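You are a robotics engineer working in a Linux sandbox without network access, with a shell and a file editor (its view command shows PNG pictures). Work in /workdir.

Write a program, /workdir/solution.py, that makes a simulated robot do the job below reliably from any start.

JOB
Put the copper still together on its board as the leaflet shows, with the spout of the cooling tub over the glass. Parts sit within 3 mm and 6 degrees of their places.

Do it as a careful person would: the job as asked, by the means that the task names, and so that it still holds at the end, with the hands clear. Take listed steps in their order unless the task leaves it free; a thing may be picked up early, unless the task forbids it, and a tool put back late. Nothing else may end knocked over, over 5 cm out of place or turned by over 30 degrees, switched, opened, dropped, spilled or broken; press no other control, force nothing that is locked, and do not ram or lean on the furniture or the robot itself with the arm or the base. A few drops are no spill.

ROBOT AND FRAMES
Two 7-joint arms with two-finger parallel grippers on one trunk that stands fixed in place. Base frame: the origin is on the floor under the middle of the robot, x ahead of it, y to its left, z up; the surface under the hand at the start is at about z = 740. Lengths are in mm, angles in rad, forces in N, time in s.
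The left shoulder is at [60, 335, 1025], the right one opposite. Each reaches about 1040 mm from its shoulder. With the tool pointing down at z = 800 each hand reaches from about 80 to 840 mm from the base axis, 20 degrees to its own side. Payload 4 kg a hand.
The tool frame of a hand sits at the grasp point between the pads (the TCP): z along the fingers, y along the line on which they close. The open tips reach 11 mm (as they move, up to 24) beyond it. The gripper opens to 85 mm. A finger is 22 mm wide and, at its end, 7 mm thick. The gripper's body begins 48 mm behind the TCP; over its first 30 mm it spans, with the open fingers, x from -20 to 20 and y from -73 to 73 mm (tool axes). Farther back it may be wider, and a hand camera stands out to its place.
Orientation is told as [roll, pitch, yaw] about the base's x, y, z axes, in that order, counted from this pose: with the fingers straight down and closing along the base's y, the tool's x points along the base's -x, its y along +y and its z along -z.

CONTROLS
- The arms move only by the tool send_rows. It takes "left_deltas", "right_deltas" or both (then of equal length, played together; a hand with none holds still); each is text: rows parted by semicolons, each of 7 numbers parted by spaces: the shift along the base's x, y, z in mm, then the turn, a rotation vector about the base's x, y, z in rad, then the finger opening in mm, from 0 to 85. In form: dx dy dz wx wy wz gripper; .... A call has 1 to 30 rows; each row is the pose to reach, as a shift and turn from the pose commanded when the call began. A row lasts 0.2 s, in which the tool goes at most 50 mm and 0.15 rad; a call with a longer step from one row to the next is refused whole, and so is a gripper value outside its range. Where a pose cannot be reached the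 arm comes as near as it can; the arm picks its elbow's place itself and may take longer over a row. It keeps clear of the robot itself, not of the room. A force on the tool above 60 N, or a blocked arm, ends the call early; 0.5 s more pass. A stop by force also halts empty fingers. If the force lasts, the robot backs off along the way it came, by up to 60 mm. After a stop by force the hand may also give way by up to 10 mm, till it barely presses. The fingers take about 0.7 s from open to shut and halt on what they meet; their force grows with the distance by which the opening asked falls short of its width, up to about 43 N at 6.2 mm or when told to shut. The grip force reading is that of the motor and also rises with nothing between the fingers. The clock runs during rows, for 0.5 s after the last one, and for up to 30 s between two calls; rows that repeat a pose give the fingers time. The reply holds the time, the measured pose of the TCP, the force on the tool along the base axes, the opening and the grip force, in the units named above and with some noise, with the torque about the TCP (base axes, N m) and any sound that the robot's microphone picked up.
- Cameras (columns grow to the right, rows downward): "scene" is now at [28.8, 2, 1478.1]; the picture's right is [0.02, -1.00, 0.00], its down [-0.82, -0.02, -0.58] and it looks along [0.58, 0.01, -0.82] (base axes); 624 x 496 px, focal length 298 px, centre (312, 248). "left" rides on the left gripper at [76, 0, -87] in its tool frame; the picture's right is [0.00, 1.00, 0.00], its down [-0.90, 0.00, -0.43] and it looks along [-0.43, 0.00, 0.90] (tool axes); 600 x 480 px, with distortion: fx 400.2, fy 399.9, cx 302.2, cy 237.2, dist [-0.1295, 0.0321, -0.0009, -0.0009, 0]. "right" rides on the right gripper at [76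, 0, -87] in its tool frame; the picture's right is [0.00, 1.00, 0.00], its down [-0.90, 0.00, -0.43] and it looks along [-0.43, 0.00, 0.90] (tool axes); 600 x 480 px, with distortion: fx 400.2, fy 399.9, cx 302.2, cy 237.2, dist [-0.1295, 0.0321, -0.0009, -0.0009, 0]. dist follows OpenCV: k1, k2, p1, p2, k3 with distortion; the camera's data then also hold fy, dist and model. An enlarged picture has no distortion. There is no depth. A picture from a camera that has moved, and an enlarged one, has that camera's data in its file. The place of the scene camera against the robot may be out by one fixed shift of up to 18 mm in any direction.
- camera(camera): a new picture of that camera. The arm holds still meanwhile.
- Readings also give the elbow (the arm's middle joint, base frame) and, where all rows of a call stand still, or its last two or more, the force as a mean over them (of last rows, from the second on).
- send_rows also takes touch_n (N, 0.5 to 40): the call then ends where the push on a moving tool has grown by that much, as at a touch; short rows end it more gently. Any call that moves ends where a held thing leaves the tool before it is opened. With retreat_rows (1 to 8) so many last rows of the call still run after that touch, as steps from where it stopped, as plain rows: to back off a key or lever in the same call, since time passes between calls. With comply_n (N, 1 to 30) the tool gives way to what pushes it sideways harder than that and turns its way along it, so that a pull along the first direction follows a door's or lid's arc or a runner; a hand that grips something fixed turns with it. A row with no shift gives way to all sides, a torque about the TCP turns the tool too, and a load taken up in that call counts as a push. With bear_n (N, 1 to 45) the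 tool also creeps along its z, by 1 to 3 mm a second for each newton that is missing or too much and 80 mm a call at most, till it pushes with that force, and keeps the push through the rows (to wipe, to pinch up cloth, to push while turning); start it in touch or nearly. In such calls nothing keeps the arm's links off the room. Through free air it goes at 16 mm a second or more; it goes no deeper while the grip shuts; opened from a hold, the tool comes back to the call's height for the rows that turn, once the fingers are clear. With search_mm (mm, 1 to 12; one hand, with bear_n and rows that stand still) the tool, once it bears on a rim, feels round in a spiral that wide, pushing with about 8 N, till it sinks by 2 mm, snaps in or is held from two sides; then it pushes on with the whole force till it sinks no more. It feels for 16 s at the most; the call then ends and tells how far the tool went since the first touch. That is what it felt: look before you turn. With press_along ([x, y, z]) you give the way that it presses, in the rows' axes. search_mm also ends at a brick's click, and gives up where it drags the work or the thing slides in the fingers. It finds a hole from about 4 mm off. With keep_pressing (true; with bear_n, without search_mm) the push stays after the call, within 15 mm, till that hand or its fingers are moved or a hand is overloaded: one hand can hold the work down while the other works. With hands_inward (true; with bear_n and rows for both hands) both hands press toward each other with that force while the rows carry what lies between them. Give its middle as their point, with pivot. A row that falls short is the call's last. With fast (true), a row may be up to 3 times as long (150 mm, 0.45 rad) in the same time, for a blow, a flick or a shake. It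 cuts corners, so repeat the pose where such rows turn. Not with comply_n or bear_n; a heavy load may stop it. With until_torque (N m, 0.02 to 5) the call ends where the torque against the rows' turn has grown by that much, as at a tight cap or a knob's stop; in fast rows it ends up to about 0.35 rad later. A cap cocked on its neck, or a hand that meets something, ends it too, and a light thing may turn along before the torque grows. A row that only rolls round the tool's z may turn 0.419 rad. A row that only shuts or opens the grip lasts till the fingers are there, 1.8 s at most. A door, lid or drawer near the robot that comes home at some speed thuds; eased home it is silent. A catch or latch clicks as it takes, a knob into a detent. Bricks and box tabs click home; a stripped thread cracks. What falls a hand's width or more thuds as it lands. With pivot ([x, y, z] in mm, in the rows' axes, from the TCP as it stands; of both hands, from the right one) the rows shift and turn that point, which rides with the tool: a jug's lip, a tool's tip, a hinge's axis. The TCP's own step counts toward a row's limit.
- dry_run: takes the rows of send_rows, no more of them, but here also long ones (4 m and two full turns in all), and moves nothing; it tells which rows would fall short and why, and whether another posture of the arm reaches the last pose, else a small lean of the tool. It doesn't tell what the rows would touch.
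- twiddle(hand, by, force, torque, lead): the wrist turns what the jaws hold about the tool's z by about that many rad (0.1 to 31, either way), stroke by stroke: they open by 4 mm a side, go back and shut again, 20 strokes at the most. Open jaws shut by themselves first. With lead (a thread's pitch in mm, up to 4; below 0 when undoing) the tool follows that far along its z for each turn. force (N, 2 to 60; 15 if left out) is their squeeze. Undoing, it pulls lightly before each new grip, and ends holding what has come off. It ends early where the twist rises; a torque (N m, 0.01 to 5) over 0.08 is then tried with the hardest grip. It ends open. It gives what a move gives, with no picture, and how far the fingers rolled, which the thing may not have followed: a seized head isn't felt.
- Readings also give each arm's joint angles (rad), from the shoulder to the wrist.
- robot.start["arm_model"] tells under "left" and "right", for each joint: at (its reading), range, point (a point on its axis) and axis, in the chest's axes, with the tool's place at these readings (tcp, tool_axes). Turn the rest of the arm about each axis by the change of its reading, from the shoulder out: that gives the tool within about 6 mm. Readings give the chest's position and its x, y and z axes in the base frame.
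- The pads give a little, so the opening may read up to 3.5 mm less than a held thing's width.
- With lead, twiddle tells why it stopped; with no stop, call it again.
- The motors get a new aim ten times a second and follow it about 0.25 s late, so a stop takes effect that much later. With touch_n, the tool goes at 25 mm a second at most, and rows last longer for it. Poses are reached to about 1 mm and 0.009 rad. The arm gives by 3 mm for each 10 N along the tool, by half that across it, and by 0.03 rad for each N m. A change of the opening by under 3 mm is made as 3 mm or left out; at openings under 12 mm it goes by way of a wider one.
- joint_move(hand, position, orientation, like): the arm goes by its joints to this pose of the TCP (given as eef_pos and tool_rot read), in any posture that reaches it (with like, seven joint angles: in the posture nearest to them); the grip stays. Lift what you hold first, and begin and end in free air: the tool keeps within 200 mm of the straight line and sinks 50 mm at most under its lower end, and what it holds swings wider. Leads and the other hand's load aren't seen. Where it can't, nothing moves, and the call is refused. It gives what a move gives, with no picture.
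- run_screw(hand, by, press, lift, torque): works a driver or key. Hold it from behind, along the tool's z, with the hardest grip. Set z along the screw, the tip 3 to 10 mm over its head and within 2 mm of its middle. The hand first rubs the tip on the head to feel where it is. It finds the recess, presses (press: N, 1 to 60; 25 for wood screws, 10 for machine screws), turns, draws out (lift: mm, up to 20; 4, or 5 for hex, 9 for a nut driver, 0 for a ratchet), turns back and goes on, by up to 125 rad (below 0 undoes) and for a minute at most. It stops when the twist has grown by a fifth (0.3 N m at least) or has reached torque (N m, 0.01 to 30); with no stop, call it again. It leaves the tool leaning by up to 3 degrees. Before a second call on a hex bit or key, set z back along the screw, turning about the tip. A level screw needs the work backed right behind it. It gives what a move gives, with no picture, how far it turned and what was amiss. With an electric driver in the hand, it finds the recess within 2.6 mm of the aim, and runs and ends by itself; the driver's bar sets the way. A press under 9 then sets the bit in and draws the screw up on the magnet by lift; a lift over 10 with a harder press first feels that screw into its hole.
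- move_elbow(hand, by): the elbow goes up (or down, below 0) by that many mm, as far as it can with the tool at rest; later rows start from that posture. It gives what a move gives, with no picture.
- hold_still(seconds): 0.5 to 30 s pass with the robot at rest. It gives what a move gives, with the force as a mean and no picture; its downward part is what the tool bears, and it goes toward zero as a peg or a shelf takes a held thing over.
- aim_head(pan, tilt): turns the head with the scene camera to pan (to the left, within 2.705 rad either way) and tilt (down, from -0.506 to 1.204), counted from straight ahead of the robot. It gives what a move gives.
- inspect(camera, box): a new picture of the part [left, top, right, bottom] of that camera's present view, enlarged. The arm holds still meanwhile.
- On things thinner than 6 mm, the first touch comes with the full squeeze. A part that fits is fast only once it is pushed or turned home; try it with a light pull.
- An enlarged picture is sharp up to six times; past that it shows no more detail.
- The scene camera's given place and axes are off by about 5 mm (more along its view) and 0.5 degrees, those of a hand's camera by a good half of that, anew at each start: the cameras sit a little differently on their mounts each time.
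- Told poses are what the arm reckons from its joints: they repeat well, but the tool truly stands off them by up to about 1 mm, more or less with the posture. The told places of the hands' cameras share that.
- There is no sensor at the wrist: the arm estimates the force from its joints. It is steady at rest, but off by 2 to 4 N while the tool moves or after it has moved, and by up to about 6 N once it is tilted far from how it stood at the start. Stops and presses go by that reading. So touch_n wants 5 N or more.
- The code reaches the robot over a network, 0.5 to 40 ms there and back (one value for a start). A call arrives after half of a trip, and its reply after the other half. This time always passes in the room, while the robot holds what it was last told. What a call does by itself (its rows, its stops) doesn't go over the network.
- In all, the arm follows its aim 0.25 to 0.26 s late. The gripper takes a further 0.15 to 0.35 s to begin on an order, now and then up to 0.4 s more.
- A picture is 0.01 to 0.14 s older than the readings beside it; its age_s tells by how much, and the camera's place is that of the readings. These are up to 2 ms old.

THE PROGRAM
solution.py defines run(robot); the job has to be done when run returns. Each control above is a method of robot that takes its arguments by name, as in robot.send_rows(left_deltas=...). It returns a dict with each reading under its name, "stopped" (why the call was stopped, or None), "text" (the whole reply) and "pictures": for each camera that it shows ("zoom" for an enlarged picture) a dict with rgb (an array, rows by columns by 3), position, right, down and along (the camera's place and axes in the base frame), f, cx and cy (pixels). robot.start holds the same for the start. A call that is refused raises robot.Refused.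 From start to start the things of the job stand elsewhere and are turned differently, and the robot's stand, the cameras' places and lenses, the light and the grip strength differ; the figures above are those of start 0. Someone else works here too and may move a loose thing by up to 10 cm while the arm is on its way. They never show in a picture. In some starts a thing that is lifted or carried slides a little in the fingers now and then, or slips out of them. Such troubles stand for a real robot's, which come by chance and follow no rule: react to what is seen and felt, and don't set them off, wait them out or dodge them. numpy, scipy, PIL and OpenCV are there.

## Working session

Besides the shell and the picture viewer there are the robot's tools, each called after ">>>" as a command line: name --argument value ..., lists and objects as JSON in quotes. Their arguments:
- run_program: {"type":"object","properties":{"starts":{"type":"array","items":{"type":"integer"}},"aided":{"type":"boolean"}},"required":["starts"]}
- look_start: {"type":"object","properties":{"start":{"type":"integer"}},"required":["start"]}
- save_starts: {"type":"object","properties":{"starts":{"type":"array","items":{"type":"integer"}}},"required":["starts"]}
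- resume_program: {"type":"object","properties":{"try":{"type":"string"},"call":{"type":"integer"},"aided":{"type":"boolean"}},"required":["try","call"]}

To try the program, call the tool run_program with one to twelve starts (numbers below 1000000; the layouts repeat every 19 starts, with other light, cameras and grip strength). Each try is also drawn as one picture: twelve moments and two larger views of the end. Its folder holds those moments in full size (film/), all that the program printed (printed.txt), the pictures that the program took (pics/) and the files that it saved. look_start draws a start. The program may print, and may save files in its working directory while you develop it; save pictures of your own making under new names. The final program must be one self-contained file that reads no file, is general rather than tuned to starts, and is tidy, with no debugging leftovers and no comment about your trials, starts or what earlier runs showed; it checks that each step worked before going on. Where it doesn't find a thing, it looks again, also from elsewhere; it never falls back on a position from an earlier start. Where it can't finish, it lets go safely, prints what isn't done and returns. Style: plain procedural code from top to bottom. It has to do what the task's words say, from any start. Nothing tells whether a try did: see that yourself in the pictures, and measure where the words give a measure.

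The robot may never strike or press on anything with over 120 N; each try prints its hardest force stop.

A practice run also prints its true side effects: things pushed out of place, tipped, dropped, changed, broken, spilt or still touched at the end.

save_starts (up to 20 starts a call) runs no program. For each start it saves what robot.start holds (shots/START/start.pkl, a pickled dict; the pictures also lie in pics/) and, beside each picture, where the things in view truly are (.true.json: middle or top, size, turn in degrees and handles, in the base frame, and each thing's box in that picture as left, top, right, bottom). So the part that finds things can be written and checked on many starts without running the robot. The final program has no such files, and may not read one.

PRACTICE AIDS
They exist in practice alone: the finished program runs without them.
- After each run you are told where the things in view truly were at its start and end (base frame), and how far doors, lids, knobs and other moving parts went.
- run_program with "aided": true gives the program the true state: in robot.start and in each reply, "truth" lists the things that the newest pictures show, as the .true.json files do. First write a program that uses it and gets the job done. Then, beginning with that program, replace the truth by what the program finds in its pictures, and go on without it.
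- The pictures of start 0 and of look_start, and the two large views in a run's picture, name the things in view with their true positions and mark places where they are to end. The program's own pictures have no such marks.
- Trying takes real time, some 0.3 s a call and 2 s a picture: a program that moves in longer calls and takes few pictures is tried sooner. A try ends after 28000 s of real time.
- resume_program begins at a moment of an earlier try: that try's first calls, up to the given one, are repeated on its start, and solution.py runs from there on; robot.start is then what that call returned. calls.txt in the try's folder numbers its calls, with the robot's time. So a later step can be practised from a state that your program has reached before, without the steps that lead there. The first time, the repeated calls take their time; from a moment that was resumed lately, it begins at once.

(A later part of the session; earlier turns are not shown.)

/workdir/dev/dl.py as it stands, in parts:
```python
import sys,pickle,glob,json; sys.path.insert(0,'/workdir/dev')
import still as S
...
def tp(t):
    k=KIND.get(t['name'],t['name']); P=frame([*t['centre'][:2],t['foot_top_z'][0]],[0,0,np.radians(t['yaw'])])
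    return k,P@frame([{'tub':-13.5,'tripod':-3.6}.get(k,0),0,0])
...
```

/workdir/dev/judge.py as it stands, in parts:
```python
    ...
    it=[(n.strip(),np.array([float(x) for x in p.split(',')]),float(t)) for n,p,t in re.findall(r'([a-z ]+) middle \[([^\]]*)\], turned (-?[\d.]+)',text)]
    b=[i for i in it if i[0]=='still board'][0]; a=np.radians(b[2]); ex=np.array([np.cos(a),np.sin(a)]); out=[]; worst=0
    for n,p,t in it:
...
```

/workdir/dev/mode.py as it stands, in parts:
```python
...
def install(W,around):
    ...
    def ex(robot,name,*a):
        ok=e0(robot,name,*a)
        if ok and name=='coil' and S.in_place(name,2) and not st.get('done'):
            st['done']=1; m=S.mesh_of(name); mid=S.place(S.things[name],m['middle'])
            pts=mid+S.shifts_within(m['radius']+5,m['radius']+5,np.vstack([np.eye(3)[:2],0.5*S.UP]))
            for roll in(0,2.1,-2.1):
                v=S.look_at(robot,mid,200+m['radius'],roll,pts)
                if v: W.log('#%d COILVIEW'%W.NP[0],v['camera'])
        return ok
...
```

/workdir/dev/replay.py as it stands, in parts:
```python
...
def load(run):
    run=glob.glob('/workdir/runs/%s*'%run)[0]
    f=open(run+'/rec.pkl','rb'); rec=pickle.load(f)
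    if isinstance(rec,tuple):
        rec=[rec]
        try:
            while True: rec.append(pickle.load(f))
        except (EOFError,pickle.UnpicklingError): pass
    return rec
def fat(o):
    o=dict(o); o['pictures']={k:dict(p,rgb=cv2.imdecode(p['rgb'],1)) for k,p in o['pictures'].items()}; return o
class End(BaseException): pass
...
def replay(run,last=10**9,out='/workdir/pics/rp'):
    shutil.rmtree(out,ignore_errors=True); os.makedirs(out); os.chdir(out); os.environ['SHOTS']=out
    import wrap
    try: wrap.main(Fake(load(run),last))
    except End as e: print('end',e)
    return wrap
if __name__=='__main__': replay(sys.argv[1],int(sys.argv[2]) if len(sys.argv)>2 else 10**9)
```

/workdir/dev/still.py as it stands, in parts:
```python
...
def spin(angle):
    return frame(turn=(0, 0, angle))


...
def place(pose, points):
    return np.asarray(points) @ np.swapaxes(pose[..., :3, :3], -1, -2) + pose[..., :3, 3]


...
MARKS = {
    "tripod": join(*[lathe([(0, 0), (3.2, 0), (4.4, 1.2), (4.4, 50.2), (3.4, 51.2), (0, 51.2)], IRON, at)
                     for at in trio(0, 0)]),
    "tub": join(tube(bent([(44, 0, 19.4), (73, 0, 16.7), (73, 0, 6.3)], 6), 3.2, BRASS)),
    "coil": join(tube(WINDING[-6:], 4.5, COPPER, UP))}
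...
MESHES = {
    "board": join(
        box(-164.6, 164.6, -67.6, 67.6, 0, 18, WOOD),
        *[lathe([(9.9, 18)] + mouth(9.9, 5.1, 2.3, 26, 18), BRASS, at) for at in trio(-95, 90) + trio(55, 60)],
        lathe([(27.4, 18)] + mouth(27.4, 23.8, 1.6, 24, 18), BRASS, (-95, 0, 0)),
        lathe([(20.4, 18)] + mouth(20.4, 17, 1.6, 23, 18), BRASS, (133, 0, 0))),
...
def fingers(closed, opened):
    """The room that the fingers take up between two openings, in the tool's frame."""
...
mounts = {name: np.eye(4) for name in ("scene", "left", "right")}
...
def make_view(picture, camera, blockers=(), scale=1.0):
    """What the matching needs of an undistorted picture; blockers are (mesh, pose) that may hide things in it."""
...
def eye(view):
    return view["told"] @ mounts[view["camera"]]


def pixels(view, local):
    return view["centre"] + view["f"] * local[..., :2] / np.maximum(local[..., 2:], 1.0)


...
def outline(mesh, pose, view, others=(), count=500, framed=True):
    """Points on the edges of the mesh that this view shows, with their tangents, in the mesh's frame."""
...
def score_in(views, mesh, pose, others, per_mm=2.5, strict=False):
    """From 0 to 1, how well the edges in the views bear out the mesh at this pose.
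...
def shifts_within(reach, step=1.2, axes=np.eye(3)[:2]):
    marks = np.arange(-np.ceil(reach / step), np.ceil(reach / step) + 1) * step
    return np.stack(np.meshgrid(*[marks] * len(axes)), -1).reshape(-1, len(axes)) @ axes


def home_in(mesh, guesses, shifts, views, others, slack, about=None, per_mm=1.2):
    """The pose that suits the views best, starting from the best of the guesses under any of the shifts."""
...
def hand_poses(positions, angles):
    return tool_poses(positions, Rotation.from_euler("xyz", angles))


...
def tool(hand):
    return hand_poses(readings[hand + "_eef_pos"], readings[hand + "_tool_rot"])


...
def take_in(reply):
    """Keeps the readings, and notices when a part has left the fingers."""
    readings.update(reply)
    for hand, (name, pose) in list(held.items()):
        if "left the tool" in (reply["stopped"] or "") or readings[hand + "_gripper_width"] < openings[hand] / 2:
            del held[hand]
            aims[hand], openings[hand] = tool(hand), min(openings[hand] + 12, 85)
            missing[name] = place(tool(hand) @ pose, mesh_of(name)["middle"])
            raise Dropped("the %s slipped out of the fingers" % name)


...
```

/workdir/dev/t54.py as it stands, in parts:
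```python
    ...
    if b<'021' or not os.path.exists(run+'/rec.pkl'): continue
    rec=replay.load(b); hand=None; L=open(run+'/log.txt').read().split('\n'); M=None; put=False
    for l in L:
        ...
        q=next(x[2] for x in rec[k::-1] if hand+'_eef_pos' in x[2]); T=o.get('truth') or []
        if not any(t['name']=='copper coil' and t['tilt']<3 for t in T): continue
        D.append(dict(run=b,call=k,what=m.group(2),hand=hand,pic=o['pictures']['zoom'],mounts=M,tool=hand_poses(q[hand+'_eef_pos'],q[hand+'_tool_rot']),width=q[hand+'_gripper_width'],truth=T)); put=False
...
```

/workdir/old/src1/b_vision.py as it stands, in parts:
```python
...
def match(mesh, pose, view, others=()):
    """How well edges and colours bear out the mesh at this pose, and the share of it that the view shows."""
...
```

```bash
cd /workdir && export OMP_NUM_THREADS=1 && cat dev/replay.py | head -40; cat > dev/t56.py <<'EOF'
# the seated coil from three rolls: can its turn be read?
import sys,glob,os,re,ast; sys.path.insert(0,'/workdir/dev')
import replay
from dl import *
D=[]
for run in sorted(glob.glob('/workdir/runs/03[1-9]*')):
    b=os.path.basename(run)
    if not os.path.exists(run+'/rec.pkl') or 'COILVIEW' not in open(run+'/log.txt').read(): continue
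    rec=replay.load(b); L=open(run+'/log.txt').read().split('\n'); M=None
    for l in L:
        if l.startswith('mounts'):
            M={k:hand_poses(p,np.radians(e))@np.diag([-1.,1,-1,1]) for k,(p,e) in ast.literal_eval(l[7:l.index('} board')+1]).items()}
        m=re.match(r'#(\d+) COILVIEW (\w+)',l)
        if not m: continue
        k=int(m.group(1)); hand=m.group(2); o=rec[k][2]
        q=next(x[2] for x in rec[k::-1] if hand+'_eef_pos' in x[2]); T=o.get('truth') or []
        D.append(dict(run=b,call=k,what='view',hand=hand,pic=o['pictures']['zoom'],mounts=M,tool=hand_poses(q[hand+'_eef_pos'],q[hand+'_tool_rot']),width=q[hand+'_gripper_width'],truth=T))
pickle.dump(D,open('/workdir/dev/coil3.pkl','wb')); print(len(D))
EOF
python dev/t56.py && cat > dev/t57.py <<'EOF'
import sys; sys.path.insert(0,'/workdir/dev')
from dl import *
D=pickle.load(open('/workdir/dev/coil3.pkl','rb'))
def prep(d):
    S.mounts.update(d['mounts']); w=round(d['width']); pic=dict(d['pic'],rgb=cv2.imdecode(d['pic']['rgb'],1))
    v=make_view(pic,d['hand'],[(fingers(max(w-1,0),w+2),d['tool'])]); items=[tp(t) for t in d['truth'] if t['tilt']<3]
    P=[p for k,p in items if k=='coil'][0]; oth=[(MESHES[k],p) for k,p in items if k in('tub',)]
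    Q=home_in(MESHES['coil'],[P],shifts_within(2.4),[v],oth,(2,2,1,0.01,0.01,0.0001))
    return v,Q,oth
if __name__=='__main__':
    ims=[]
    for d in D[:15]:
        v,Q,oth=prep(d); im=np.ascontiguousarray((255*(np.asarray(v['picture']['rgb'])/255)**0.6).astype(np.uint8))
        pts=outline(MARKS['coil'],Q,v,[(MESHES['coil'],Q)]+oth,count=40)[0]
        for p in pixels(v,place(inv(eye(v))@Q,pts)): cv2.circle(im,(int(p[0]),int(p[1])),2,(0,255,255),-1)
        deg=np.arange(-24,25,2); sc=[score_in([v],MARKS['coil'],Q@spin(a),[(MESHES['coil'],Q@spin(a))]+oth,2.5) for a in np.radians(deg)]
        print(d['run'],d['call'],len(pts),'best',deg[np.argmax(sc)],'%.2f'%max(sc),'at0 %.2f'%sc[12])
        cv2.putText(im,'%s %d'%(d['run'][9:],d['call']),(5,25),0,0.9,(255,255,0),2); ims.append(cv2.resize(im,(400,320),interpolation=cv2.INTER_AREA))
    cv2.imwrite('/workdir/pics/coil3.png',np.vstack([np.hstack(ims[i:i+3]) for i in range(0,15,3)])[...,::-1])
EOF
python dev/t57.py
```

```text
"""replay.py RUN [LAST]: replays the recorded replies; overlays go to /workdir/pics/rp"""
import sys,os,pickle,glob,shutil,cv2
def load(run):
    run=glob.glob('/workdir/runs/%s*'%run)[0]
    f=open(run+'/rec.pkl','rb'); rec=pickle.load(f)
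    if isinstance(rec,tuple):
        rec=[rec]
        try:
            while True: rec.append(pickle.load(f))
        except (EOFError,pickle.UnpicklingError): pass
    return rec
def fat(o):
    o=dict(o); o['pictures']={k:dict(p,rgb=cv2.imdecode(p['rgb'],1)) for k,p in o['pictures'].items()}; return o
class End(BaseException): pass
class Fake:
    Refused=type('Refused',(Exception,),{})
    def __init__(s,rec,last=10**9): s.rec=rec; s.start=fat(rec[0][2]); s.n=0; s.last=last
    def __getattr__(s,k):
        def f(**kw):
            s.n+=1
            if s.n>=len(s.rec) or s.n>s.last or s.rec[s.n][0]!=k: raise End('at %d: %s'%(s.n,k))
            return fat(s.rec[s.n][2])
        return f
def replay(run,last=10**9,out='/workdir/pics/rp'):
    shutil.rmtree(out,ignore_errors=True); os.makedirs(out); os.chdir(out); os.environ['SHOTS']=out
    import wrap
    try: wrap.main(Fake(load(run),last))
    except End as e: print('end',e)
    return wrap
if __name__=='__main__': replay(sys.argv[1],int(sys.argv[2]) if len(sys.argv)>2 else 10**9)
15
031_start108 446 22 best 0 0.39 at0 0.39
031_start108 450 25 best -4 0.47 at0 0.39
031_start108 455 34 best -2 0.50 at0 0.49
031_start109 422 29 best -2 0.41 at0 0.41
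031_start109 426 33 best -10 0.41 at0 0.33
031_start109 431 8 best -16 0.38 at0 0.22
031_start110 467 18 best 0 0.39 at0 0.39
031_start110 471 32 best 0 0.48 at0 0.48
031_start110 476 29 best 0 0.49 at0 0.49
031_start111 418 30 best -2 0.45 at0 0.42
031_start111 422 24 best -2 0.49 at0 0.47
031_start111 427 30 best -2 0.45 at0 0.44
031_start112 476 22 best 0 0.48 at0 0.48
031_start112 480 27 best -2 0.53 at0 0.50
031_start112 485 34 best 0 0.59 at0 0.59
```

View /workdir/pics/coil3.png

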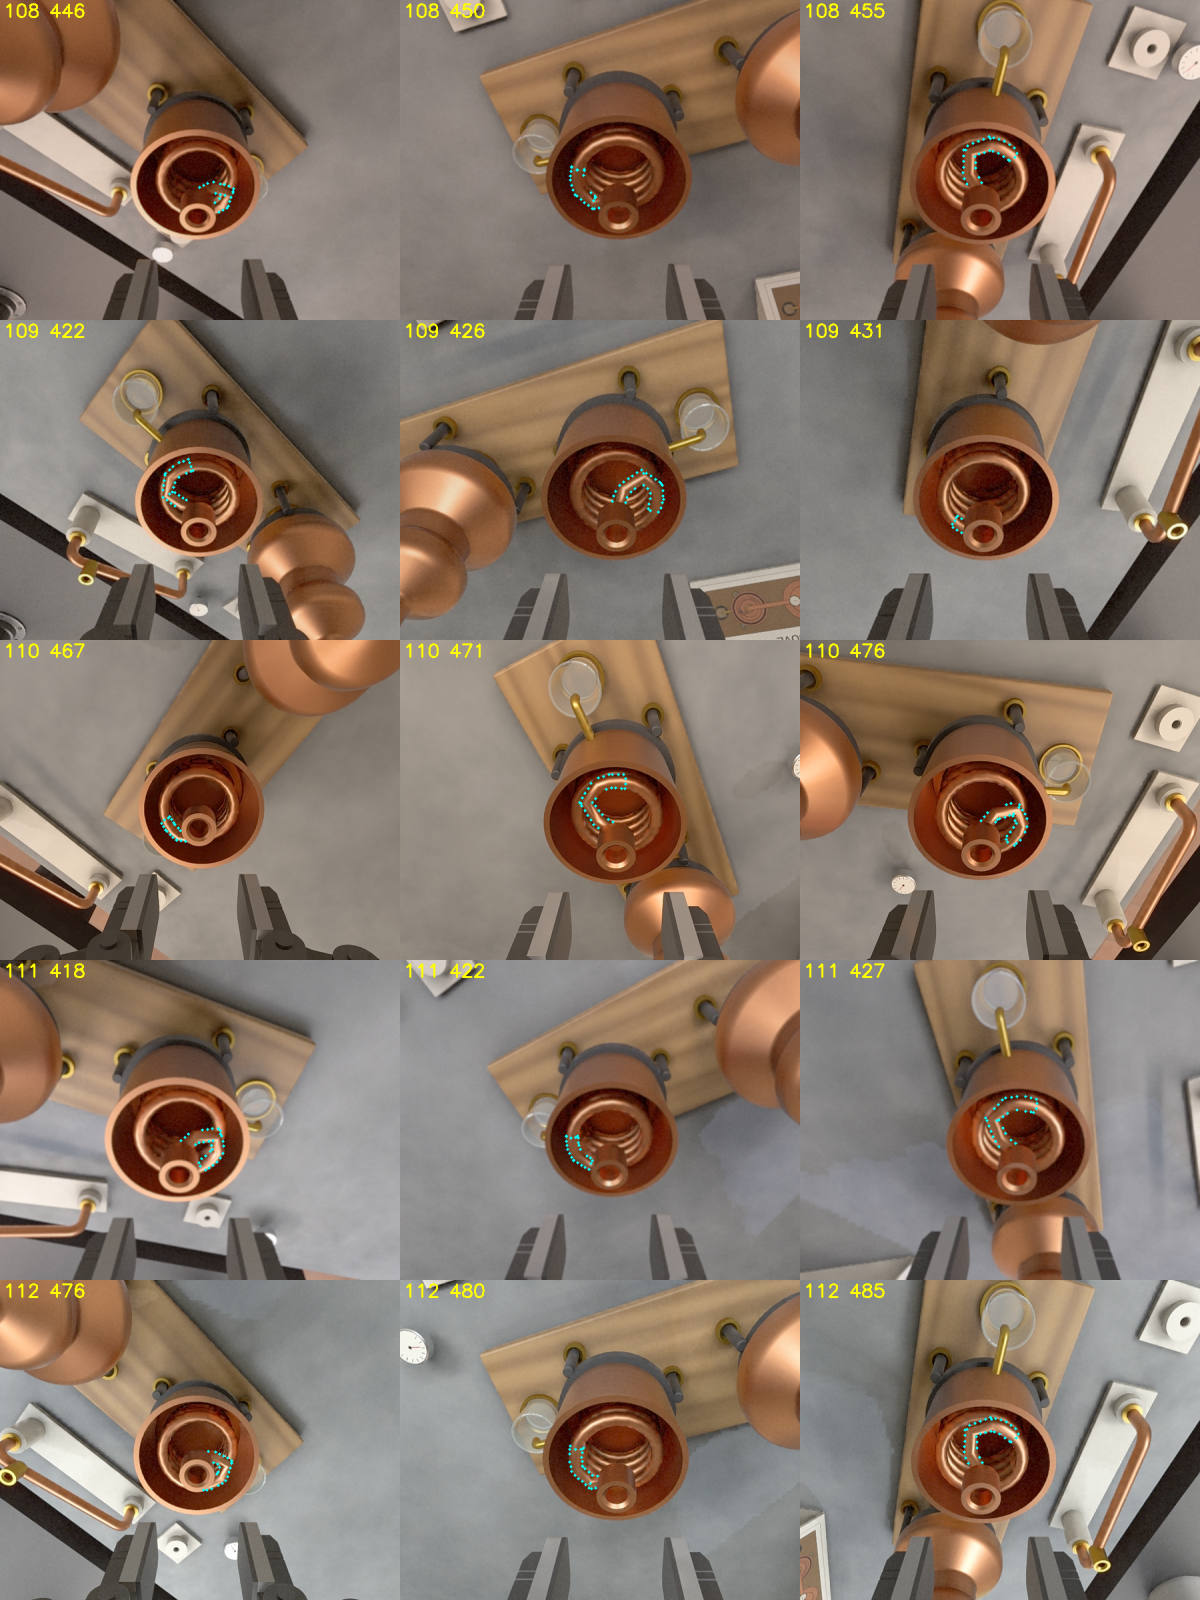

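```bash
cd /workdir && export OMP_NUM_THREADS=1 && cat > dev/t58.py <<'EOF'
import sys; sys.path.insert(0,'/workdir/dev')
from t57 import *
for i in range(0,len(D),3):
    vs=[prep(d) for d in D[i:i+3]]; P=[p for k,p in map(tp,D[i]['truth']) if k=='coil'][0]; oth=vs[0][2]; vs=[v for v,_,_ in vs]
    Q=home_in(MESHES['coil'],[P],shifts_within(2.4),vs,oth,(2,2,1,0.01,0.01,0.0001))
    deg=np.arange(-180,180,2); pm=60/norm(MARKS['coil']['points'][:,:2],axis=1).mean()
    sc=np.array([score_in(vs,MARKS['coil'],Q@spin(a),[(MESHES['coil'],Q@spin(a))]+oth,pm) for a in np.radians(deg)])
    b=sc.argmax(); riv=sc[np.abs(deg)>24].max()
    F=fit(MESHES['coil'],Q@spin(np.radians(deg[b])),vs,(1,1,0,0,0,0.02),oth,(5,3))
    print(D[i]['run'],'best',deg[b],'%.2f rival %.2f'%(sc[b],riv),'fit %.1f'%np.degrees(np.arctan2(*(inv(P)@F)[1::-1,0])),np.round(sc[85:96],2))
EOF
python dev/t58.py
```

```text
031_start108 best 0 0.50 rival 0.26 fit 0.0 [0.29 0.3  0.34 0.41 0.5  0.5  0.44 0.39 0.36 0.35 0.34]
031_start109 best -10 0.38 rival 0.28 fit -9.5 [0.38 0.36 0.33 0.32 0.34 0.37 0.34 0.3  0.26 0.25 0.23]
031_start110 best 0 0.47 rival 0.30 fit 0.2 [0.31 0.34 0.37 0.4  0.45 0.47 0.44 0.38 0.34 0.33 0.32]
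031_start111 best -2 0.48 rival 0.29 fit -2.0 [0.42 0.43 0.43 0.47 0.48 0.44 0.37 0.35 0.33 0.31 0.31]
031_start112 best 0 0.55 rival 0.30 fit 0.2 [0.32 0.32 0.36 0.41 0.49 0.55 0.5  0.43 0.38 0.37 0.35]
```

```bash
cd /workdir && export OMP_NUM_THREADS=1 && cat > dev/t59.py <<'EOF'
import sys; sys.path.insert(0,'/workdir/dev')
from t57 import *
ims=[]
for d in [D[k] for k in (2,3,4,7,8,11,12,14,9)]:
    v,Q,oth=prep(d); im=np.ascontiguousarray((255*(np.asarray(v['picture']['rgb'])/255)**0.6).astype(np.uint8))
    c=pixels(v,place(inv(eye(v))@Q,(0,0,66))); z=3.0; M=np.array([[z,0,225-z*c[0]],[0,z,225-z*c[1]]]); im=cv2.warpAffine(im,M,(450,450),flags=cv2.INTER_CUBIC)
    pts=outline(MARKS['coil'],Q,v,[(MESHES['coil'],Q)]+oth,count=50)[0]
    for p in pixels(v,place(inv(eye(v))@Q,pts))@M[:,:2].T+M[:,2]: cv2.circle(im,(int(p[0]),int(p[1])),2,(0,255,255),-1)
    cv2.putText(im,'%s %d'%(d['run'][9:],d['call']),(5,25),0,0.9,(255,255,0),2); ims.append(im)
cv2.imwrite('/workdir/pics/coil4.png',np.vstack([np.hstack(ims[i:i+3]) for i in range(0,9,3)])[...,::-1])
print([ (t['yaw']) for d in D[::3] for t in d['truth'] if t['name'] in('copper coil','still board')])
EOF
python dev/t59.py
```

```text
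[-88.0, -88.0, 91.0, 92.0, -171.0, -171.0, -94.0, -93.0, -88.0, -89.0]
```

View /workdir/pics/coil4.png

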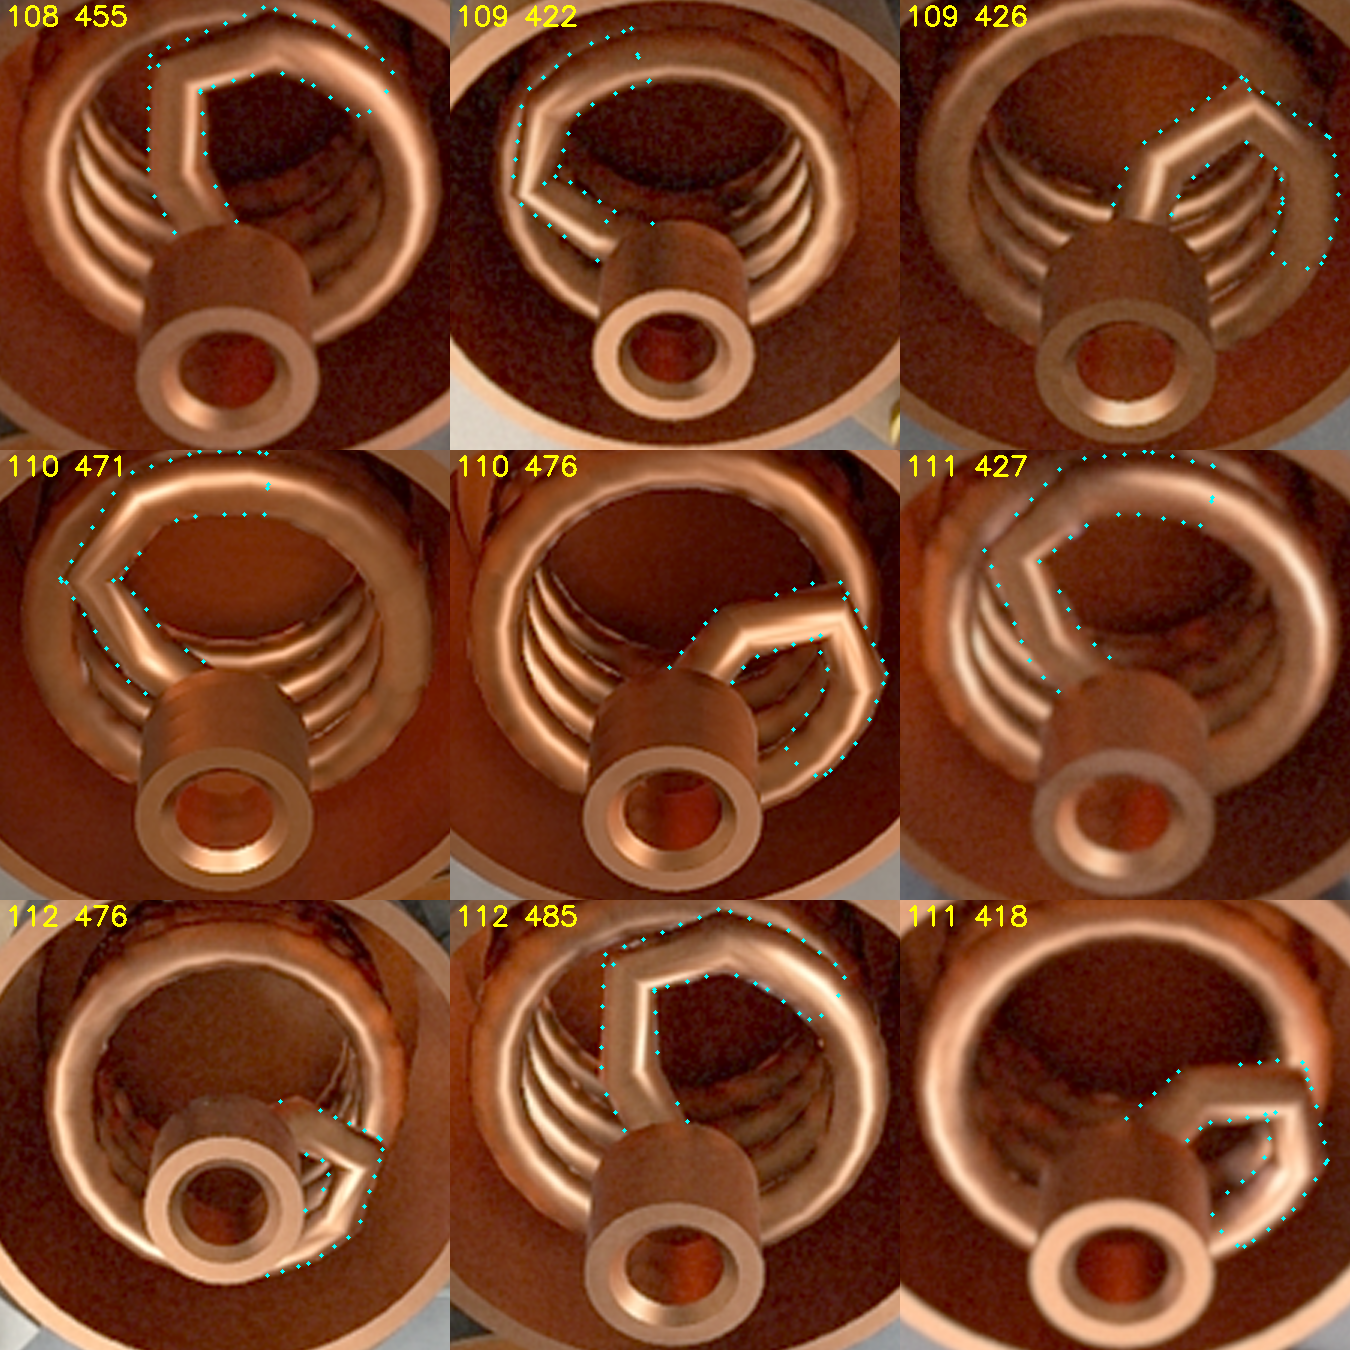

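```bash
cd /workdir && grep -n "head" runs/031_start107/log.txt | head -20 | cut -c1-220; echo; awk '/PLAN head/{n++} n>=1 && n<=4' runs/031_start107/log.txt | cut -c1-200 | head -70
```

```text
16:#18 seek head scene True 0.64 ([659.1, 51.3, 740.0], [-0.0, 0.0, -0.6])
48:#54 track head scene True 0.70 ([663.4, 54.7, 740.0], [-0.0, -0.0, -0.7]) ([1.4, -0.3, 0.0], -10.0)
249:#241 examine head True 1 views [0.72, 0.72] ([662.9, 54.4, 740.0], [0.0, -0.0, -0.7]) ([0.9, -0.6, -0.0], -10.0) off 
250:#241 PLAN head 0 left 24 depth 10 tipz 61.1 lean [0.17, 0.17] span/bend/roll/twist [[652.0, 521.0], [1.1, 1.1], [-1.3, -1.2], [-0.2, -0.2]]  0.5s
253:#245 track head left False 0.03 ([662.9, 54.4, 740.0], [0.0, -0.0, -0.7]) ([-60.1, 55.4, -0.0], -10.0)
254:#245 PRINT Trying again: the head is not where it was
261:#252 seek head left True 0.63 ([723.6, -1.0, 740.0], [-0.0, -0.0, 0.2])
264:#256 examine head True 1 views [0.7, 0.7] ([723.2, -1.3, 740.0], [0.0, -0.0, -0.0]) ([0.2, -0.3, -0.0], -9.0) off 
265:#256 PLAN head 0 left 24 depth 10 tipz 61.5 lean [0.35, 0.35] span/bend/roll/twist [[659.0, 455.0], [0.9, 0.7], [-0.8, -0.8], [-0.3, -0.3]]  0.3s
268:#260 track head left True 0.72 ([723.4, -1.6, 740.0], [-0.0, -0.0, -0.1]) ([0.4, -0.6, -0.0], -9.0)
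272:#264 track head left True 0.69 ([723.3, -1.4, 740.0], [0.0, 0.0, -0.0]) ([0.3, -0.4, -0.0], -9.0)
279:#271 inhand head 0.69 change ([0.3, -0.1, -0.2], [-0.0, -0.0, -0.0]) ([-0.1, -0.8, 0.2], -9.0)
280:#271 PLAN head 0 left 24 depth 10 tipz 61.7 lean [0.35, 0.35] span/bend/roll/twist [[662.0, 455.0], [1.0, 0.7], [-0.8, -0.8], [-0.3, -0.3]]  0.1s
284:#276 inhand head 0.66 change ([0.0, 0.4, -0.4], [0.1, 0.0, 0.2]) ([0.5, -0.3, 0.5], -9.0)
296:#286 PUT head
298:#288 examine head True 1 views [0.64, 0.64] ([519.6, 168.4, 880.5], [-0.0, -0.0, 11.5]) ([0.6, -0.6, 0.5], -10.0) off ([-0.6, 2.7, 0.0], [0.0, 0.0, 104.9])
299:#288 PLAN head 0 left 24 depth 10 tipz 61.0 lean [0.0, 0.0] span/bend/roll/twist [[549.0, 547.0], [1.2, 1.2], [1.6, 1.6], [-0.0, 0.0]]  0.5s
302:#292 track head left True 0.67 ([519.8, 169.0, 880.5], [0.0, -0.0, 11.3]) ([0.8, 0.0, 0.5], -10.0)
306:#296 track head left True 0.65 ([519.6, 168.9, 880.5], [0.0, -0.0, 11.2]) ([0.6, -0.1, 0.5], -10.0)
314:#304 inhand head 0.62 change ([-4.8, 1.4, -0.4], [-0.1, 14.8, -0.3]) ('TILT 14/15 mid', [0.8, -0.1, 0.7])

#241 PLAN head 0 left 24 depth 10 tipz 61.1 lean [0.17, 0.17] span/bend/roll/twist [[652.0, 521.0], [1.1, 1.1], [-1.3, -1.2], [-0.2, -0.2]]  0.5s
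  #243 l 8 rows [22.5, -4.2, -53.9] -> [663.0, 64.2, 863.4] [-0.0, 0.17, 1.56] w36.4 F[1.0, -1.0, -1.0] 
  #244 pause ([662.9, 64.5, 863.4], 36.4, [0.8, -0.4, -1.1])
#245 track head left False 0.03 ([662.9, 54.4, 740.0], [0.0, -0.0, -0.7]) ([-60.1, 55.4, -0.0], -10.0)
#245 PRINT Trying again: the head is not where it was
  #246 l 1 rows [0.0, 0.0, 0.0] -> [662.9, 64.5, 863.5] [-0.0, 0.17, 1.56] w36.4 F[1.0, -1.0, -1.0] 
  #247 pause ([662.9, 64.5, 863.4], 36.4, [0.9, -0.6, -1.0])
  #248 l 6 rows [0.1, 6.9, 39.4] {'touch_n': 15}-> [663.1, 71.1, 903.3] [-0.0, 0.17, 1.56] w36.4 F[1.0, -1.0, -1.0] 
  #250 l 12 rows [-4.0, -13.9, 182.6] -> [659.2, 57.4, 1085.0] [0.0, 0.2, 2.62] w36.4 F[1.0, -2.0, -1.0] 
  #251 pause ([659.0, 57.5, 1085.7], 36.4, [1.8, -1.6, -0.1])
#252 track thermometer rest left True 0.68 ([380.0, -110.8, 740.0], [-0.0, -0.0, -0.0]) None
#252 seek head left True 0.63 ([723.6, -1.0, 740.0], [-0.0, -0.0, 0.2])
  #254 l 10 rows [41.7, -44.7, -167.8] -> [701.2, 12.3, 917.5] [0.0, 0.19, 2.62] w36.4 F[1.0, -0.0, -2.0] 
  #255 pause ([701.2, 12.7, 917.8], 36.4, [0.1, 0.2, -1.4])
#256 examine head True 1 views [0.7, 0.7] ([723.2, -1.3, 740.0], [0.0, -0.0, -0.0]) ([0.2, -0.3, -0.0], -9.0) off 
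#256 PLAN head 0 left 24 depth 10 tipz 61.5 lean [0.35, 0.35] span/bend/roll/twist [[659.0, 455.0], [0.9, 0.7], [-0.8, -0.8], [-0.3, -0.3]]  0.3s
  #258 l 6 rows [12.6, 3.3, -54.6] -> [713.5, 16.1, 863.5] [0.0, 0.35, 2.1] w36.4 F[-0.0, -1.0, -2.0] 
  #259 pause ([713.2, 16.1, 863.6], 36.4, [-0.1, -0.9, -1.7])
#260 track head left True 0.72 ([723.4, -1.6, 740.0], [-0.0, -0.0, -0.1]) ([0.4, -0.6, -0.0], -9.0)
  #261 l 1 rows [0.1, -0.3, -0.0] -> [713.6, 15.7, 863.7] [0.0, 0.35, 2.09] w36.4 F[0.0, 0.0, -2.0] 
  #262 l 9 rows [7.1, -12.4, -39.3] {'touch_n': 8}-> [720.5, 2.7, 824.1] [0.0, 0.35, 2.09] w36.4 F[-0.0, 0.0, -1.0] 
  #263 pause ([720.6, 3.1, 824.8], 36.4, [-0.4, 0.2, -0.8])
#264 track head left True 0.69 ([723.3, -1.4, 740.0], [0.0, 0.0, -0.0]) ([0.3, -0.4, -0.0], -9.0)
  #265 l 1 rows [-0.1, 0.2, 0.0] -> [720.6, 3.1, 824.6] [0.0, 0.35, 2.09] w36.4 F[-0.0, 0.0, -1.0] 
  #266 pause ([720.6, 3.1, 824.7], 36.4, [-0.4, 0.2, -0.7])
  #267 l 1 rows [0.0, 0.0, 0.0] -> [720.5, 3.1, 824.7] [0.0, 0.35, 2.09] w23.7 F[-1.0, 0.0, -1.0] 
  #268 pause ([720.6, 3.1, 824.7], 23.7, [-0.7, 0.1, -1.0])
  #269 l 5 rows [0.0, 0.0, 20.0] -> [720.2, 3.7, 843.8] [0.0, 0.35, 2.09] w23.7 F[-0.0, -1.0, -3.0] 
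  #270 pause ([720.1, 3.8, 843.6], 23.7, [0.1, -1.0, -2.8])
#271 inhand head 0.69 change ([0.3, -0.1, -0.2], [-0.0, -0.0, -0.0]) ([-0.1, -0.8, 0.2], -9.0)
#271 PLAN head 0 left 24 depth 10 tipz 61.7 lean [0.35, 0.35] span/bend/roll/twist [[662.0, 455.0], [1.0, 0.7], [-0.8, -0.8], [-0.3, -0.3]]  0.1s
  #273 l 17 rows [-207.3, 169.1, 154.7] -> [513.4, 172.5, 998.8] [0.0, 0.34, 2.29] w23.7 F[-0.0, -0.0, -2.0] 
  #274 l 1 rows [-0.0, -0.0, -4.0] -> [514.1, 172.6, 995.0] [0.0, 0.34, 2.29] w23.7 F[1.0, -0.0, -2.0] 
  #275 pause ([514.2, 172.5, 994.6], 23.7, [0.9, -0.3, -1.6])
#276 inhand head 0.66 change ([0.0, 0.4, -0.4], [0.1, 0.0, 0.2]) ([0.5, -0.3, 0.5], -9.0)
  #277 pause ([514.2, 172.5, 994.7], 23.7, [1.1, -0.2, -1.7])
#278 still 0.63 change ([0.5, 0.0, -0.0], [-0.0, -0.0, 0.0]) ([0.2, 0.1, 0.0], -0.0)
OFFSET [2.3, 0.5, 0.0]
  #279 l 2 rows [2.4, 0.1, -8.4] -> [516.2, 172.4, 985.6] [0.01, 0.35, 2.3] w23.7 F[1.0, -1.0, -2.0] 
  #280 l 1 rows [-0.1, 0.0, -7.9] -> [515.7, 172.4, 978.2] [0.01, 0.35, 2.3] w23.7 F[1.0, -0.0, -2.0] 
  #281 pause ([515.9, 172.4, 978.0], 23.7, [0.8, -0.6, -2.4])
  #282 l 8 rows [-0.0, 0.0, -15.4] {'touch_n': 15}-> [516.1, 172.5, 964.7] [0.0, 0.35, 2.29] w23.7 F[-1.0, 1.0, 3.0] 
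  #283 pause ([516.1, 172.5, 964.6], 23.7, [-1.0, 0.9, 2.9])
  #284 l 1 rows [0.0, 0.0, 0.0] -> [516.1, 172.4, 964.7] [0.0, 0.35, 2.29] w34.1 F[1.0, 0.0, 0.0] 
  #285 pause ([516.0, 172.4, 964.6], 34.1, [0.8, 0.4, 0.1])
  #286 l 6 rows [-12.4, 14.2, 51.7] -> [503.3, 186.6, 1015.1] [0.0, 0.35, 2.29] w34.1 F[0.0, -1.0, -1.0] 
#286 PUT head
  #287 pause ([503.5, 186.3, 1014.5], 34.1, [-0.3, -1.4, -1.3])
#288 examine head True 1 views [0.64, 0.64] ([519.6, 168.4, 880.5], [-0.0, -0.0, 11.5]) ([0.6, -0.6, 0.5], -10.0) off ([-0.6, 2.7, 0.0], [0.0, 0.0, 104.9])
#288 PLAN head 0 left 24 depth 10 tipz 61.0 lean [0.0, 0.0] span/bend/roll/twist [[549.0, 547.0], [1.2, 1.2], [1.6, 1.6], [-0.0, 0.0]]  0.5s
  #290 l 16 rows [16.2, -18.3, -11.5] -> [520.1, 167.7, 1003.4] [0.0, 0.0, -1.89] w36.9 F[1.0, 0.0, 0.0] 
  #291 pause ([520.0, 167.8, 1003.2], 36.9, [1.4, 0.0, 0.0])
#292 track head left True 0.67 ([519.8, 169.0, 880.5], [0.0, -0.0, 11.3]) ([0.8, 0.0, 0.5], -10.0)
  #293 l 1 rows [0.1, 0.7, 0.0] -> [520.0, 168.7, 1003.3] [0.0, -0.0, -1.9] w36.9 F[2.0, -0.0, -0.0] 
  #294 l 8 rows [-0.0, 0.0, -37.9] {'touch_n': 8}-> [520.3, 168.8, 965.1] [0.0, -0.0, -1.9] w36.9 F[1.0, -2.0, 0.0] 
  #295 pause ([520.3, 168.9, 965.4], 36.9, [1.2, -2.5, 0.2])
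#296 track head left True 0.65 ([519.6, 168.9, 880.5], [0.0, -0.0, 11.2]) ([0.6, -0.1, 0.5], -10.0)
  #297 l 1 rows [-0.3, -0.1, 0.1] -> [520.3, 168.9, 965.3] [0.0, -0.0, -1.9] w36.9 F[1.0, -2.0, 0.0] 
  #298 pause ([520.3, 168.9, 965.3], 36.9, [1.1, -2.1, 0.0])
  #299 l 1 rows [0.0, 0.0, 0.0] -> [519.9, 168.9, 965.4] [0.0, -0.0, -1.9] w23.7 F[1.0, -2.0, 0.0] 
  #300 pause ([519.9, 168.9, 965.4], 23.7, [0.8, -1.7, 0.5])
  #301 l 13 rows [-21.8, -43.6, 1.0] {'touch_n': 12}-> [499.7, 125.2, 971.1] [0.0, 0.0, -1.9] w23.1 F[3.0, 2.0, 7.0] 
  #302 l 5 rows [0.0, 0.0, 20.0] -> [498.0, 125.3, 986.0] [-0.0, -0.0, -1.9] w23.1 F[2.0, -1.0, -3.0] 
  #303 pause ([498.0, 125.2, 985.6], 23.1, [1.5, -1.0, -3.2])
#304 inhand head 0.62 change ([-4.8, 1.4, -0.4], [-0.1, 14.8, -0.3]) ('TILT 14/15 mid', [0.8, -0.1, 0.7])
#304 PRINT Trying again: the head has turned in the fingers
```

```bash
cd /workdir && cat src/c_motion.py
```

```text
# ---------------------------------------------------------------- the arms and the room they have

SIDES = {"left": 1, "right": -1}
DOWN = np.diag([-1.0, 1.0, -1.0])
UPPER_ARM, FOREARM, WRIST = 420.8, 314.3, 309.5
REST_JOINTS = [-0.9, 0.24, 0.3, 1.45, -0.1, 1.48, 0.95]
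MAP_CORNER, MAP_SIZE, MAP_CELL = np.array([-200.0, -1200.0]), (800, 1200), 2.0

readings = {}
aims = {}  # the pose that each hand was last sent to
openings = {hand: 85.0 for hand in SIDES}
things = {}  # the pose of everything that stands or lies about
held = {}  # for a hand, the name of what it holds and the pose of that in the tool's frame
missing = {}  # for a lost thing, the point where it was last


class Trouble(Exception):
    """A step did not go as planned and has to be taken up anew."""


class Dropped(Trouble):
    """A part has fallen and may have knocked others."""


class Lost(Trouble):
    """A search of the whole table has not found a part."""


def kind(name):
    return name.rstrip(" 12")


def mesh_of(name):
    return MESHES[kind(name)]


def bodies(*without):
    return [(mesh_of(name), pose) for name, pose in things.items() if name not in without]


def lose(name):
    missing[name] = place(things.pop(name), mesh_of(name)["middle"])


def tool_poses(positions, turns):
    """Poses of the tool, given by its turns away from pointing straight down."""
    axes = turns.as_matrix() @ DOWN
    poses = np.tile(np.eye(4), axes.shape[:-2] + (1, 1))
    poses[..., :3, :3], poses[..., :3, 3] = axes, positions
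    return poses


def hand_poses(positions, angles):
    return tool_poses(positions, Rotation.from_euler("xyz", angles))


def backed(poses, by):
    return poses @ frame((0, 0, -by))


def tool(hand):
    return hand_poses(readings[hand + "_eef_pos"], readings[hand + "_tool_rot"])


def shoulder(hand):
    return np.add(readings["chest position"], (60, 335 * SIDES[hand], 0))


def posture(hand, poses):
    """With the elbow up: elbow, wrist, its span from the shoulder, its bend, its roll, and the forearm's twist."""
    camera, ahead = poses[..., :3, 0], poses[..., :3, 2]
    wrist = poses[..., :3, 3] - WRIST * ahead
    span = norm(wrist - shoulder(hand), axis=-1, keepdims=True)
    way = (wrist - shoulder(hand)) / span
    along = np.clip((UPPER_ARM ** 2 - FOREARM ** 2 + span ** 2) / (2 * span), 0, UPPER_ARM)
    elbow = shoulder(hand) + along * way + np.sqrt(UPPER_ARM ** 2 - along ** 2) * unit(UP - way * way[..., 2:])
    back, side = unit(elbow - wrist), unit(np.cross(UP, way))
    bend = np.arccos(np.clip(-np.sum(back * ahead, -1), -1, 1))
    roll = np.arctan2(np.sum(np.cross(back, camera) * ahead, -1), -np.sum(back * camera, -1))
    twist = np.arctan2(np.sum(side * ahead, -1), np.sum(np.cross(back, side) * ahead, -1))
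    return elbow, wrist, span[..., 0], bend, roll, twist


def strain(hand, poses):
    """A cost that grows toward the limits of the arm and is infinite at them."""
    span, bend, roll, twist = posture(hand, poses)[2:]
    shares = np.array([ramp(span, 670, 725), ramp(span, 330, 255), ramp(bend, 1.7, 2.0), ramp(bend, 0.6, 0.25),
                       ramp(np.abs(roll), 1.6, 2.8), ramp(np.abs(twist), 1.2, 2.3)])
    return np.where(shares.max(0) < 1, 3 * np.sum(shares ** 2, 0), np.inf)


def map_cells(points):
    cells = ((points[..., :2] - MAP_CORNER) / MAP_CELL).astype(np.int32)
    return np.clip(cells[..., 0], 0, MAP_SIZE[0] - 1) * MAP_SIZE[1] + np.clip(cells[..., 1], 0, MAP_SIZE[1] - 1)


def height_maps(margins, *without):
    """For each margin, the height of whatever stands that near to each spot.

    The room beside and behind the table counts as taken, and so does the place around a lost thing.
    """
    spots = grid(MAP_CORNER, MAP_CORNER + MAP_CELL * np.array(MAP_SIZE), 10 * MAP_CELL)
    beside = ~on_table(spots, -90) & (spots[..., 0] > 150)
    heights = np.where(beside, np.where(spots[..., 0] > table["pose"][0, 3] + 250, 1500, TABLE + 200), TABLE)
    for name in set(missing) - set(without):
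        heights[(norm((spots - missing[name])[..., :2], axis=-1) < 200) & ~beside] = TABLE + 115
    heights = np.kron(np.float32(heights), np.ones((10, 10), np.float32))
    for mesh, pose in bodies(*without):
        points = place(pose, np.vstack([mesh["spots"], mesh["points"]]))
        np.maximum.at(heights.reshape(-1), map_cells(points), np.float32(points[:, 2]))
    return [cv2.dilate(heights, cv2.getStructuringElement(cv2.MORPH_ELLIPSE, (2 * int(margin / MAP_CELL) + 1,) * 2))
            for margin in margins]


def hand_points(closed, opened):
    """Points on the hand, in the tool's frame."""
    grip = fingers(round(closed), round(opened))
    return np.vstack([grip["points"], grip["spots"][:700], HAND["points"], HAND["spots"][:400]])


def moving_points(hand):
    """Points on the hand as it is and on what it carries, in the tool's frame."""
    points = hand_points(openings[hand], openings[hand])
    if hand not in held:
        return points
    mesh, pose = mesh_of(held[hand][0]), held[hand][1]
    return np.vstack([points, place(pose, mesh["spots"][:500]), place(pose, mesh["points"][::5])])


def rises(hand, poses, points, maps):
    """For each height map, by how much each pose would have to rise for the hand and the arm to be clear."""
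    if len(poses) > 200:
        return np.hstack([rises(hand, some, points, maps) for some in np.array_split(poses, len(poses) // 100)])
    elbow, wrist = posture(hand, poses)[:2]
    share = np.linspace(0, 1, 14)[:, None]
    links = np.concatenate([wrist[:, None] + share * (elbow - wrist)[:, None],
                            elbow[:, None] + share * (shoulder(hand) - elbow[:, None])], 1)
    side = unit(np.cross(UP, wrist - shoulder(hand)))[:, None]
    belly = [links + side * y - UP * z for y, z in ((-70, 20), (-35, 55), (0, 60), (35, 55), (70, 20))]
    every = np.concatenate([points @ np.swapaxes(poses[:, :3, :3], 1, 2) + poses[:, None, :3, 3], *belly], 1)
    cells = map_cells(every)
    return np.array([(heights.take(cells) - every[..., 2]).max(1) for heights in maps])


def lean_and_yaw(pose):
    """The tool's attitude as a level rotation vector, and the turn about the vertical that comes before it."""
    lean = unit(np.cross(pose[:3, 2], UP)) * tilt(pose, -UP)
    upright = frame(turn=-lean)[:3, :3] @ pose[:3, :3] @ DOWN
    return lean + np.arctan2(upright[1, 0], upright[0, 0]) * UP


def routes(hand, goal):
    """Ways from the hand's pose to the goal that clear all known things, the lowest first."""
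    start, points, maps = aims[hand], moving_points(hand), height_maps((4, 12, 24))
    share = np.linspace(0, 1, 81)[:, None]
    line = start[:3, 3] + share * (goal[:3, 3] - start[:3, 3])
    roll_now = -SIDES[hand] * readings[hand + "_joint angles"][6]
    options = []
    for turns in (0, -1, 1):
        angles = (1 - share) * lean_and_yaw(start) + share * (lean_and_yaw(goal) + turns * TURN * UP)
        plain = tool_poses(line, Rotation.from_rotvec(angles * (1 - UP)) * Rotation.from_rotvec(angles * UP))
        for bulge in (0, -70, -140, -220, 70, 140):
            poses = plain.copy()
            out = (posture(hand, poses)[1] - shoulder(hand))[:, :2]
            far = norm(out, axis=1, keepdims=True)
            ends = far[0] + share * (far[-1] - far[0])
            wanted = np.clip(far + bulge * np.sin(np.pi * share), np.minimum(ends, 360), np.maximum(ends, 640))
            poses[:, :2, 3] += out / far * (wanted - far)
            rolls = np.unwrap(posture(hand, poses)[4])
            if abs(rolls[-1] + TURN * np.round((roll_now - rolls[0]) / TURN)) > np.pi:
                continue
            rim = poses[:, :2] @ np.array([(90, 0, 0, 1), (-90, 0, 0, 1), (0, 0, -150, 1)]).T
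            gone = np.r_[0, np.cumsum(norm(np.diff(rim, axis=0), axis=1).max(1))]
            free = np.minimum(gone, gone[-1] - gone)
            tight, middling, wide = rises(hand, poses, points, maps) + poses[:, 2, 3]
            need = np.where(free < 15, tight + 4, np.where(free < 50, middling + 15, wide + 30))
            need[[0, -1]] = np.maximum((start[2, 3], goal[2, 3]), tight[[0, -1]])
            need = np.minimum(np.maximum.accumulate(need), np.maximum.accumulate(need[::-1])[::-1])
            poses[:, 2, 3] = np.max(need - 1.5 * np.maximum(np.abs(gone - gone[:, None]) - 8, 0), 1)
            span, bend = posture(hand, poses)[2:4]
            if span.max() < 728 and span.min() > 250 and bend.max() < 2.02:
                options.append((poses[:, 2, 3].mean() + 0.15 * abs(bulge) + 200 * ramp(bend.min(), 0.4, 0.1), poses))
    return [poses for _, poses in sorted(options, key=lambda option: option[0])]


def rows_along(start, poses, step):
    """Poses a row apart that lead from the start through the given ones."""
    poses = np.concatenate([start[None], poses])
    turns = Rotation.from_matrix(poses[:, :3, :3])
    lengths, angles = norm(np.diff(poses[:, :3, 3], axis=0), axis=1), (turns[1:] * turns[:-1].inv()).magnitude()
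    effort = np.r_[0, np.cumsum(np.maximum(lengths, 280 * angles) / step + 1e-6)]
    marks = np.linspace(0, effort[-1], int(np.ceil(effort[-1])) + 1)[1:]
    rows = np.tile(np.eye(4), (len(marks), 1, 1))
    rows[:, :3, :3] = Slerp(effort, turns)(marks).as_matrix()
    rows[:, :3, 3] = np.stack([np.interp(marks, effort, poses[:, k, 3]) for k in range(3)], 1)
    return rows


def rows_text(start, rows, opening):
    turns = Rotation.from_matrix(rows[:, :3, :3] @ start[:3, :3].T).as_rotvec()
    for before, turn in zip(turns, turns[1:]):
        if norm(turn - before) > np.pi:
            turn -= TURN * unit(turn)
    numbers = np.c_[rows[:, :3, 3] - start[:3, 3], turns, np.full(len(rows), opening)]
    return ";".join(" ".join("%.4f" % number for number in row) for row in numbers)


def take_in(reply):
    """Keeps the readings, and notices when a part has left the fingers."""
    readings.update(reply)
    for hand, (name, pose) in list(held.items()):
        if "left the tool" in (reply["stopped"] or "") or readings[hand + "_gripper_width"] < openings[hand] / 2:
            del held[hand]
            aims[hand], openings[hand] = tool(hand), min(openings[hand] + 12, 85)
            missing[name] = place(tool(hand) @ pose, mesh_of(name)["middle"])
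            raise Dropped("the %s slipped out of the fingers" % name)


def send(robot, hand, rows, **options):
    """Plays these rows; tells whether the last one was reached."""
    opening = 0.0 if hand in held else openings[hand]
    take_in(robot.send_rows(**{hand + "_deltas": rows_text(aims[hand], rows, opening)}, **options))
    reached = not readings["stopped"] and np.less(gap(tool(hand), rows[-1]), (5, 0.05)).all()
    aims[hand] = between(rows[-1], tool(hand), 0.15) if reached else tool(hand)
    return reached


def pause(robot):
    take_in(robot.hold_still(seconds=0.5))


def follow(robot, hand, poses, step, **options):
    """Moves through the poses; tells whether the last one was reached."""
    rows = rows_along(aims[hand], np.reshape(poses, (-1, 4, 4)), step)
    return all(send(robot, hand, some, **options) for some in np.array_split(rows, np.ceil(len(rows) / 21)))


def rise(robot, hand, by, step=10):
    return follow(robot, hand, raised(aims[hand], by), step)


def set_fingers(robot, hand, opening):
    openings[hand] = opening
    send(robot, hand, aims[hand][None])
    pause(robot)


def cross_to(robot, hand, goal):
    """Takes the hand straight up, across over all things and down to the goal; tells whether there was a way."""
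    if np.less(gap(aims[hand], goal), (0.5, 0.005)).all():
        return True
    for poses in routes(hand, goal)[:3]:
        rows = rows_along(aims[hand], np.concatenate([poses, goal[None]]), 38)
        rows = rows[np.unique(np.linspace(0, len(rows) - 1, 30).round().astype(int))]
        if "every row is in reach" in robot.dry_run(**{hand + "_deltas": rows_text(aims[hand], rows, 40)})["text"]:
            for leg in (poses[0], poses, goal):
                if leg is poses or gap(aims[hand], leg)[0] > 1:
                    if not follow(robot, hand, leg, 26 if hand in held else 38):
                        raise Trouble("the %s hand was stopped on its way" % hand)
            return True
    return False


def ease(robot, hand):
    """Moves a hand that may stand at the limits of its arm a short and free way back into their middle."""
    start = aims[hand]
    upright = hand_poses(start[:3, 3], lean_and_yaw(start) * UP)
    ends = np.array([frame(shift) @ between(start, upright, share / max(tilt(start, -UP), 0.3))
                     for shift in shifts_within(50, 25, np.eye(3)) for share in (0, 0.15, 0.3)])
    points, maps = moving_points(hand), height_maps([2])
    allowed = max(rises(hand, start[None], points, maps).item() + 0.5, -3)
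    costs = strain(hand, ends) + norm(ends[:, :3, 3] - start[:3, 3] - 30 * UP, axis=1) / 50
    for k in np.argsort(costs)[:np.isfinite(costs).sum()]:
        if rises(hand, rows_along(start, ends[k][None], 8), points, maps).max() < allowed:
            follow(robot, hand, ends[k], 5, touch_n=12)
            return


def unwind(robot, hand, height):
    """Brings an arm that is wound up into its easy posture, with the hand at this height."""
    if np.abs(np.subtract(readings[hand + "_joint angles"], REST_JOINTS)).max() > 1.4:
        rise(robot, hand, height - aims[hand][2, 3], 26)
        take_in(robot.joint_move(hand=hand, position=readings[hand + "_eef_pos"],
                                 orientation=readings[hand + "_tool_rot"], like=REST_JOINTS))
        aims[hand] = tool(hand)


def travel(robot, hand, goal):
    """Takes the hand to the goal, if need be by way of an easy pose in front of its shoulder."""
    if cross_to(robot, hand, goal):
        return
    easy = hand_poses((420, 300 * SIDES[hand], TABLE + 200), (0, 0, np.pi))
    easy = raised(easy, max(rises(hand, easy[None], moving_points(hand), height_maps([30])).item() + 40, 0))
    for _ in range(3):
        if cross_to(robot, hand, easy):
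            unwind(robot, hand, TABLE + 430)
            break
        ease(robot, hand)
    if not cross_to(robot, hand, goal):
        raise Trouble("the %s hand has no way there" % hand)


def rest_pose(hand):
    return hand_poses((230, 700 * SIDES[hand], TABLE + 355), (0, 0, 3.4 * SIDES[hand]))


def parked(hand):
    return gap(tool(hand), rest_pose(hand))[0] < 10


def park(robot, but=None):
    for hand in SIDES:
        if hand != but and not parked(hand):
            travel(robot, hand, rest_pose(hand))
            unwind(robot, hand, rest_pose(hand)[2, 3])
```

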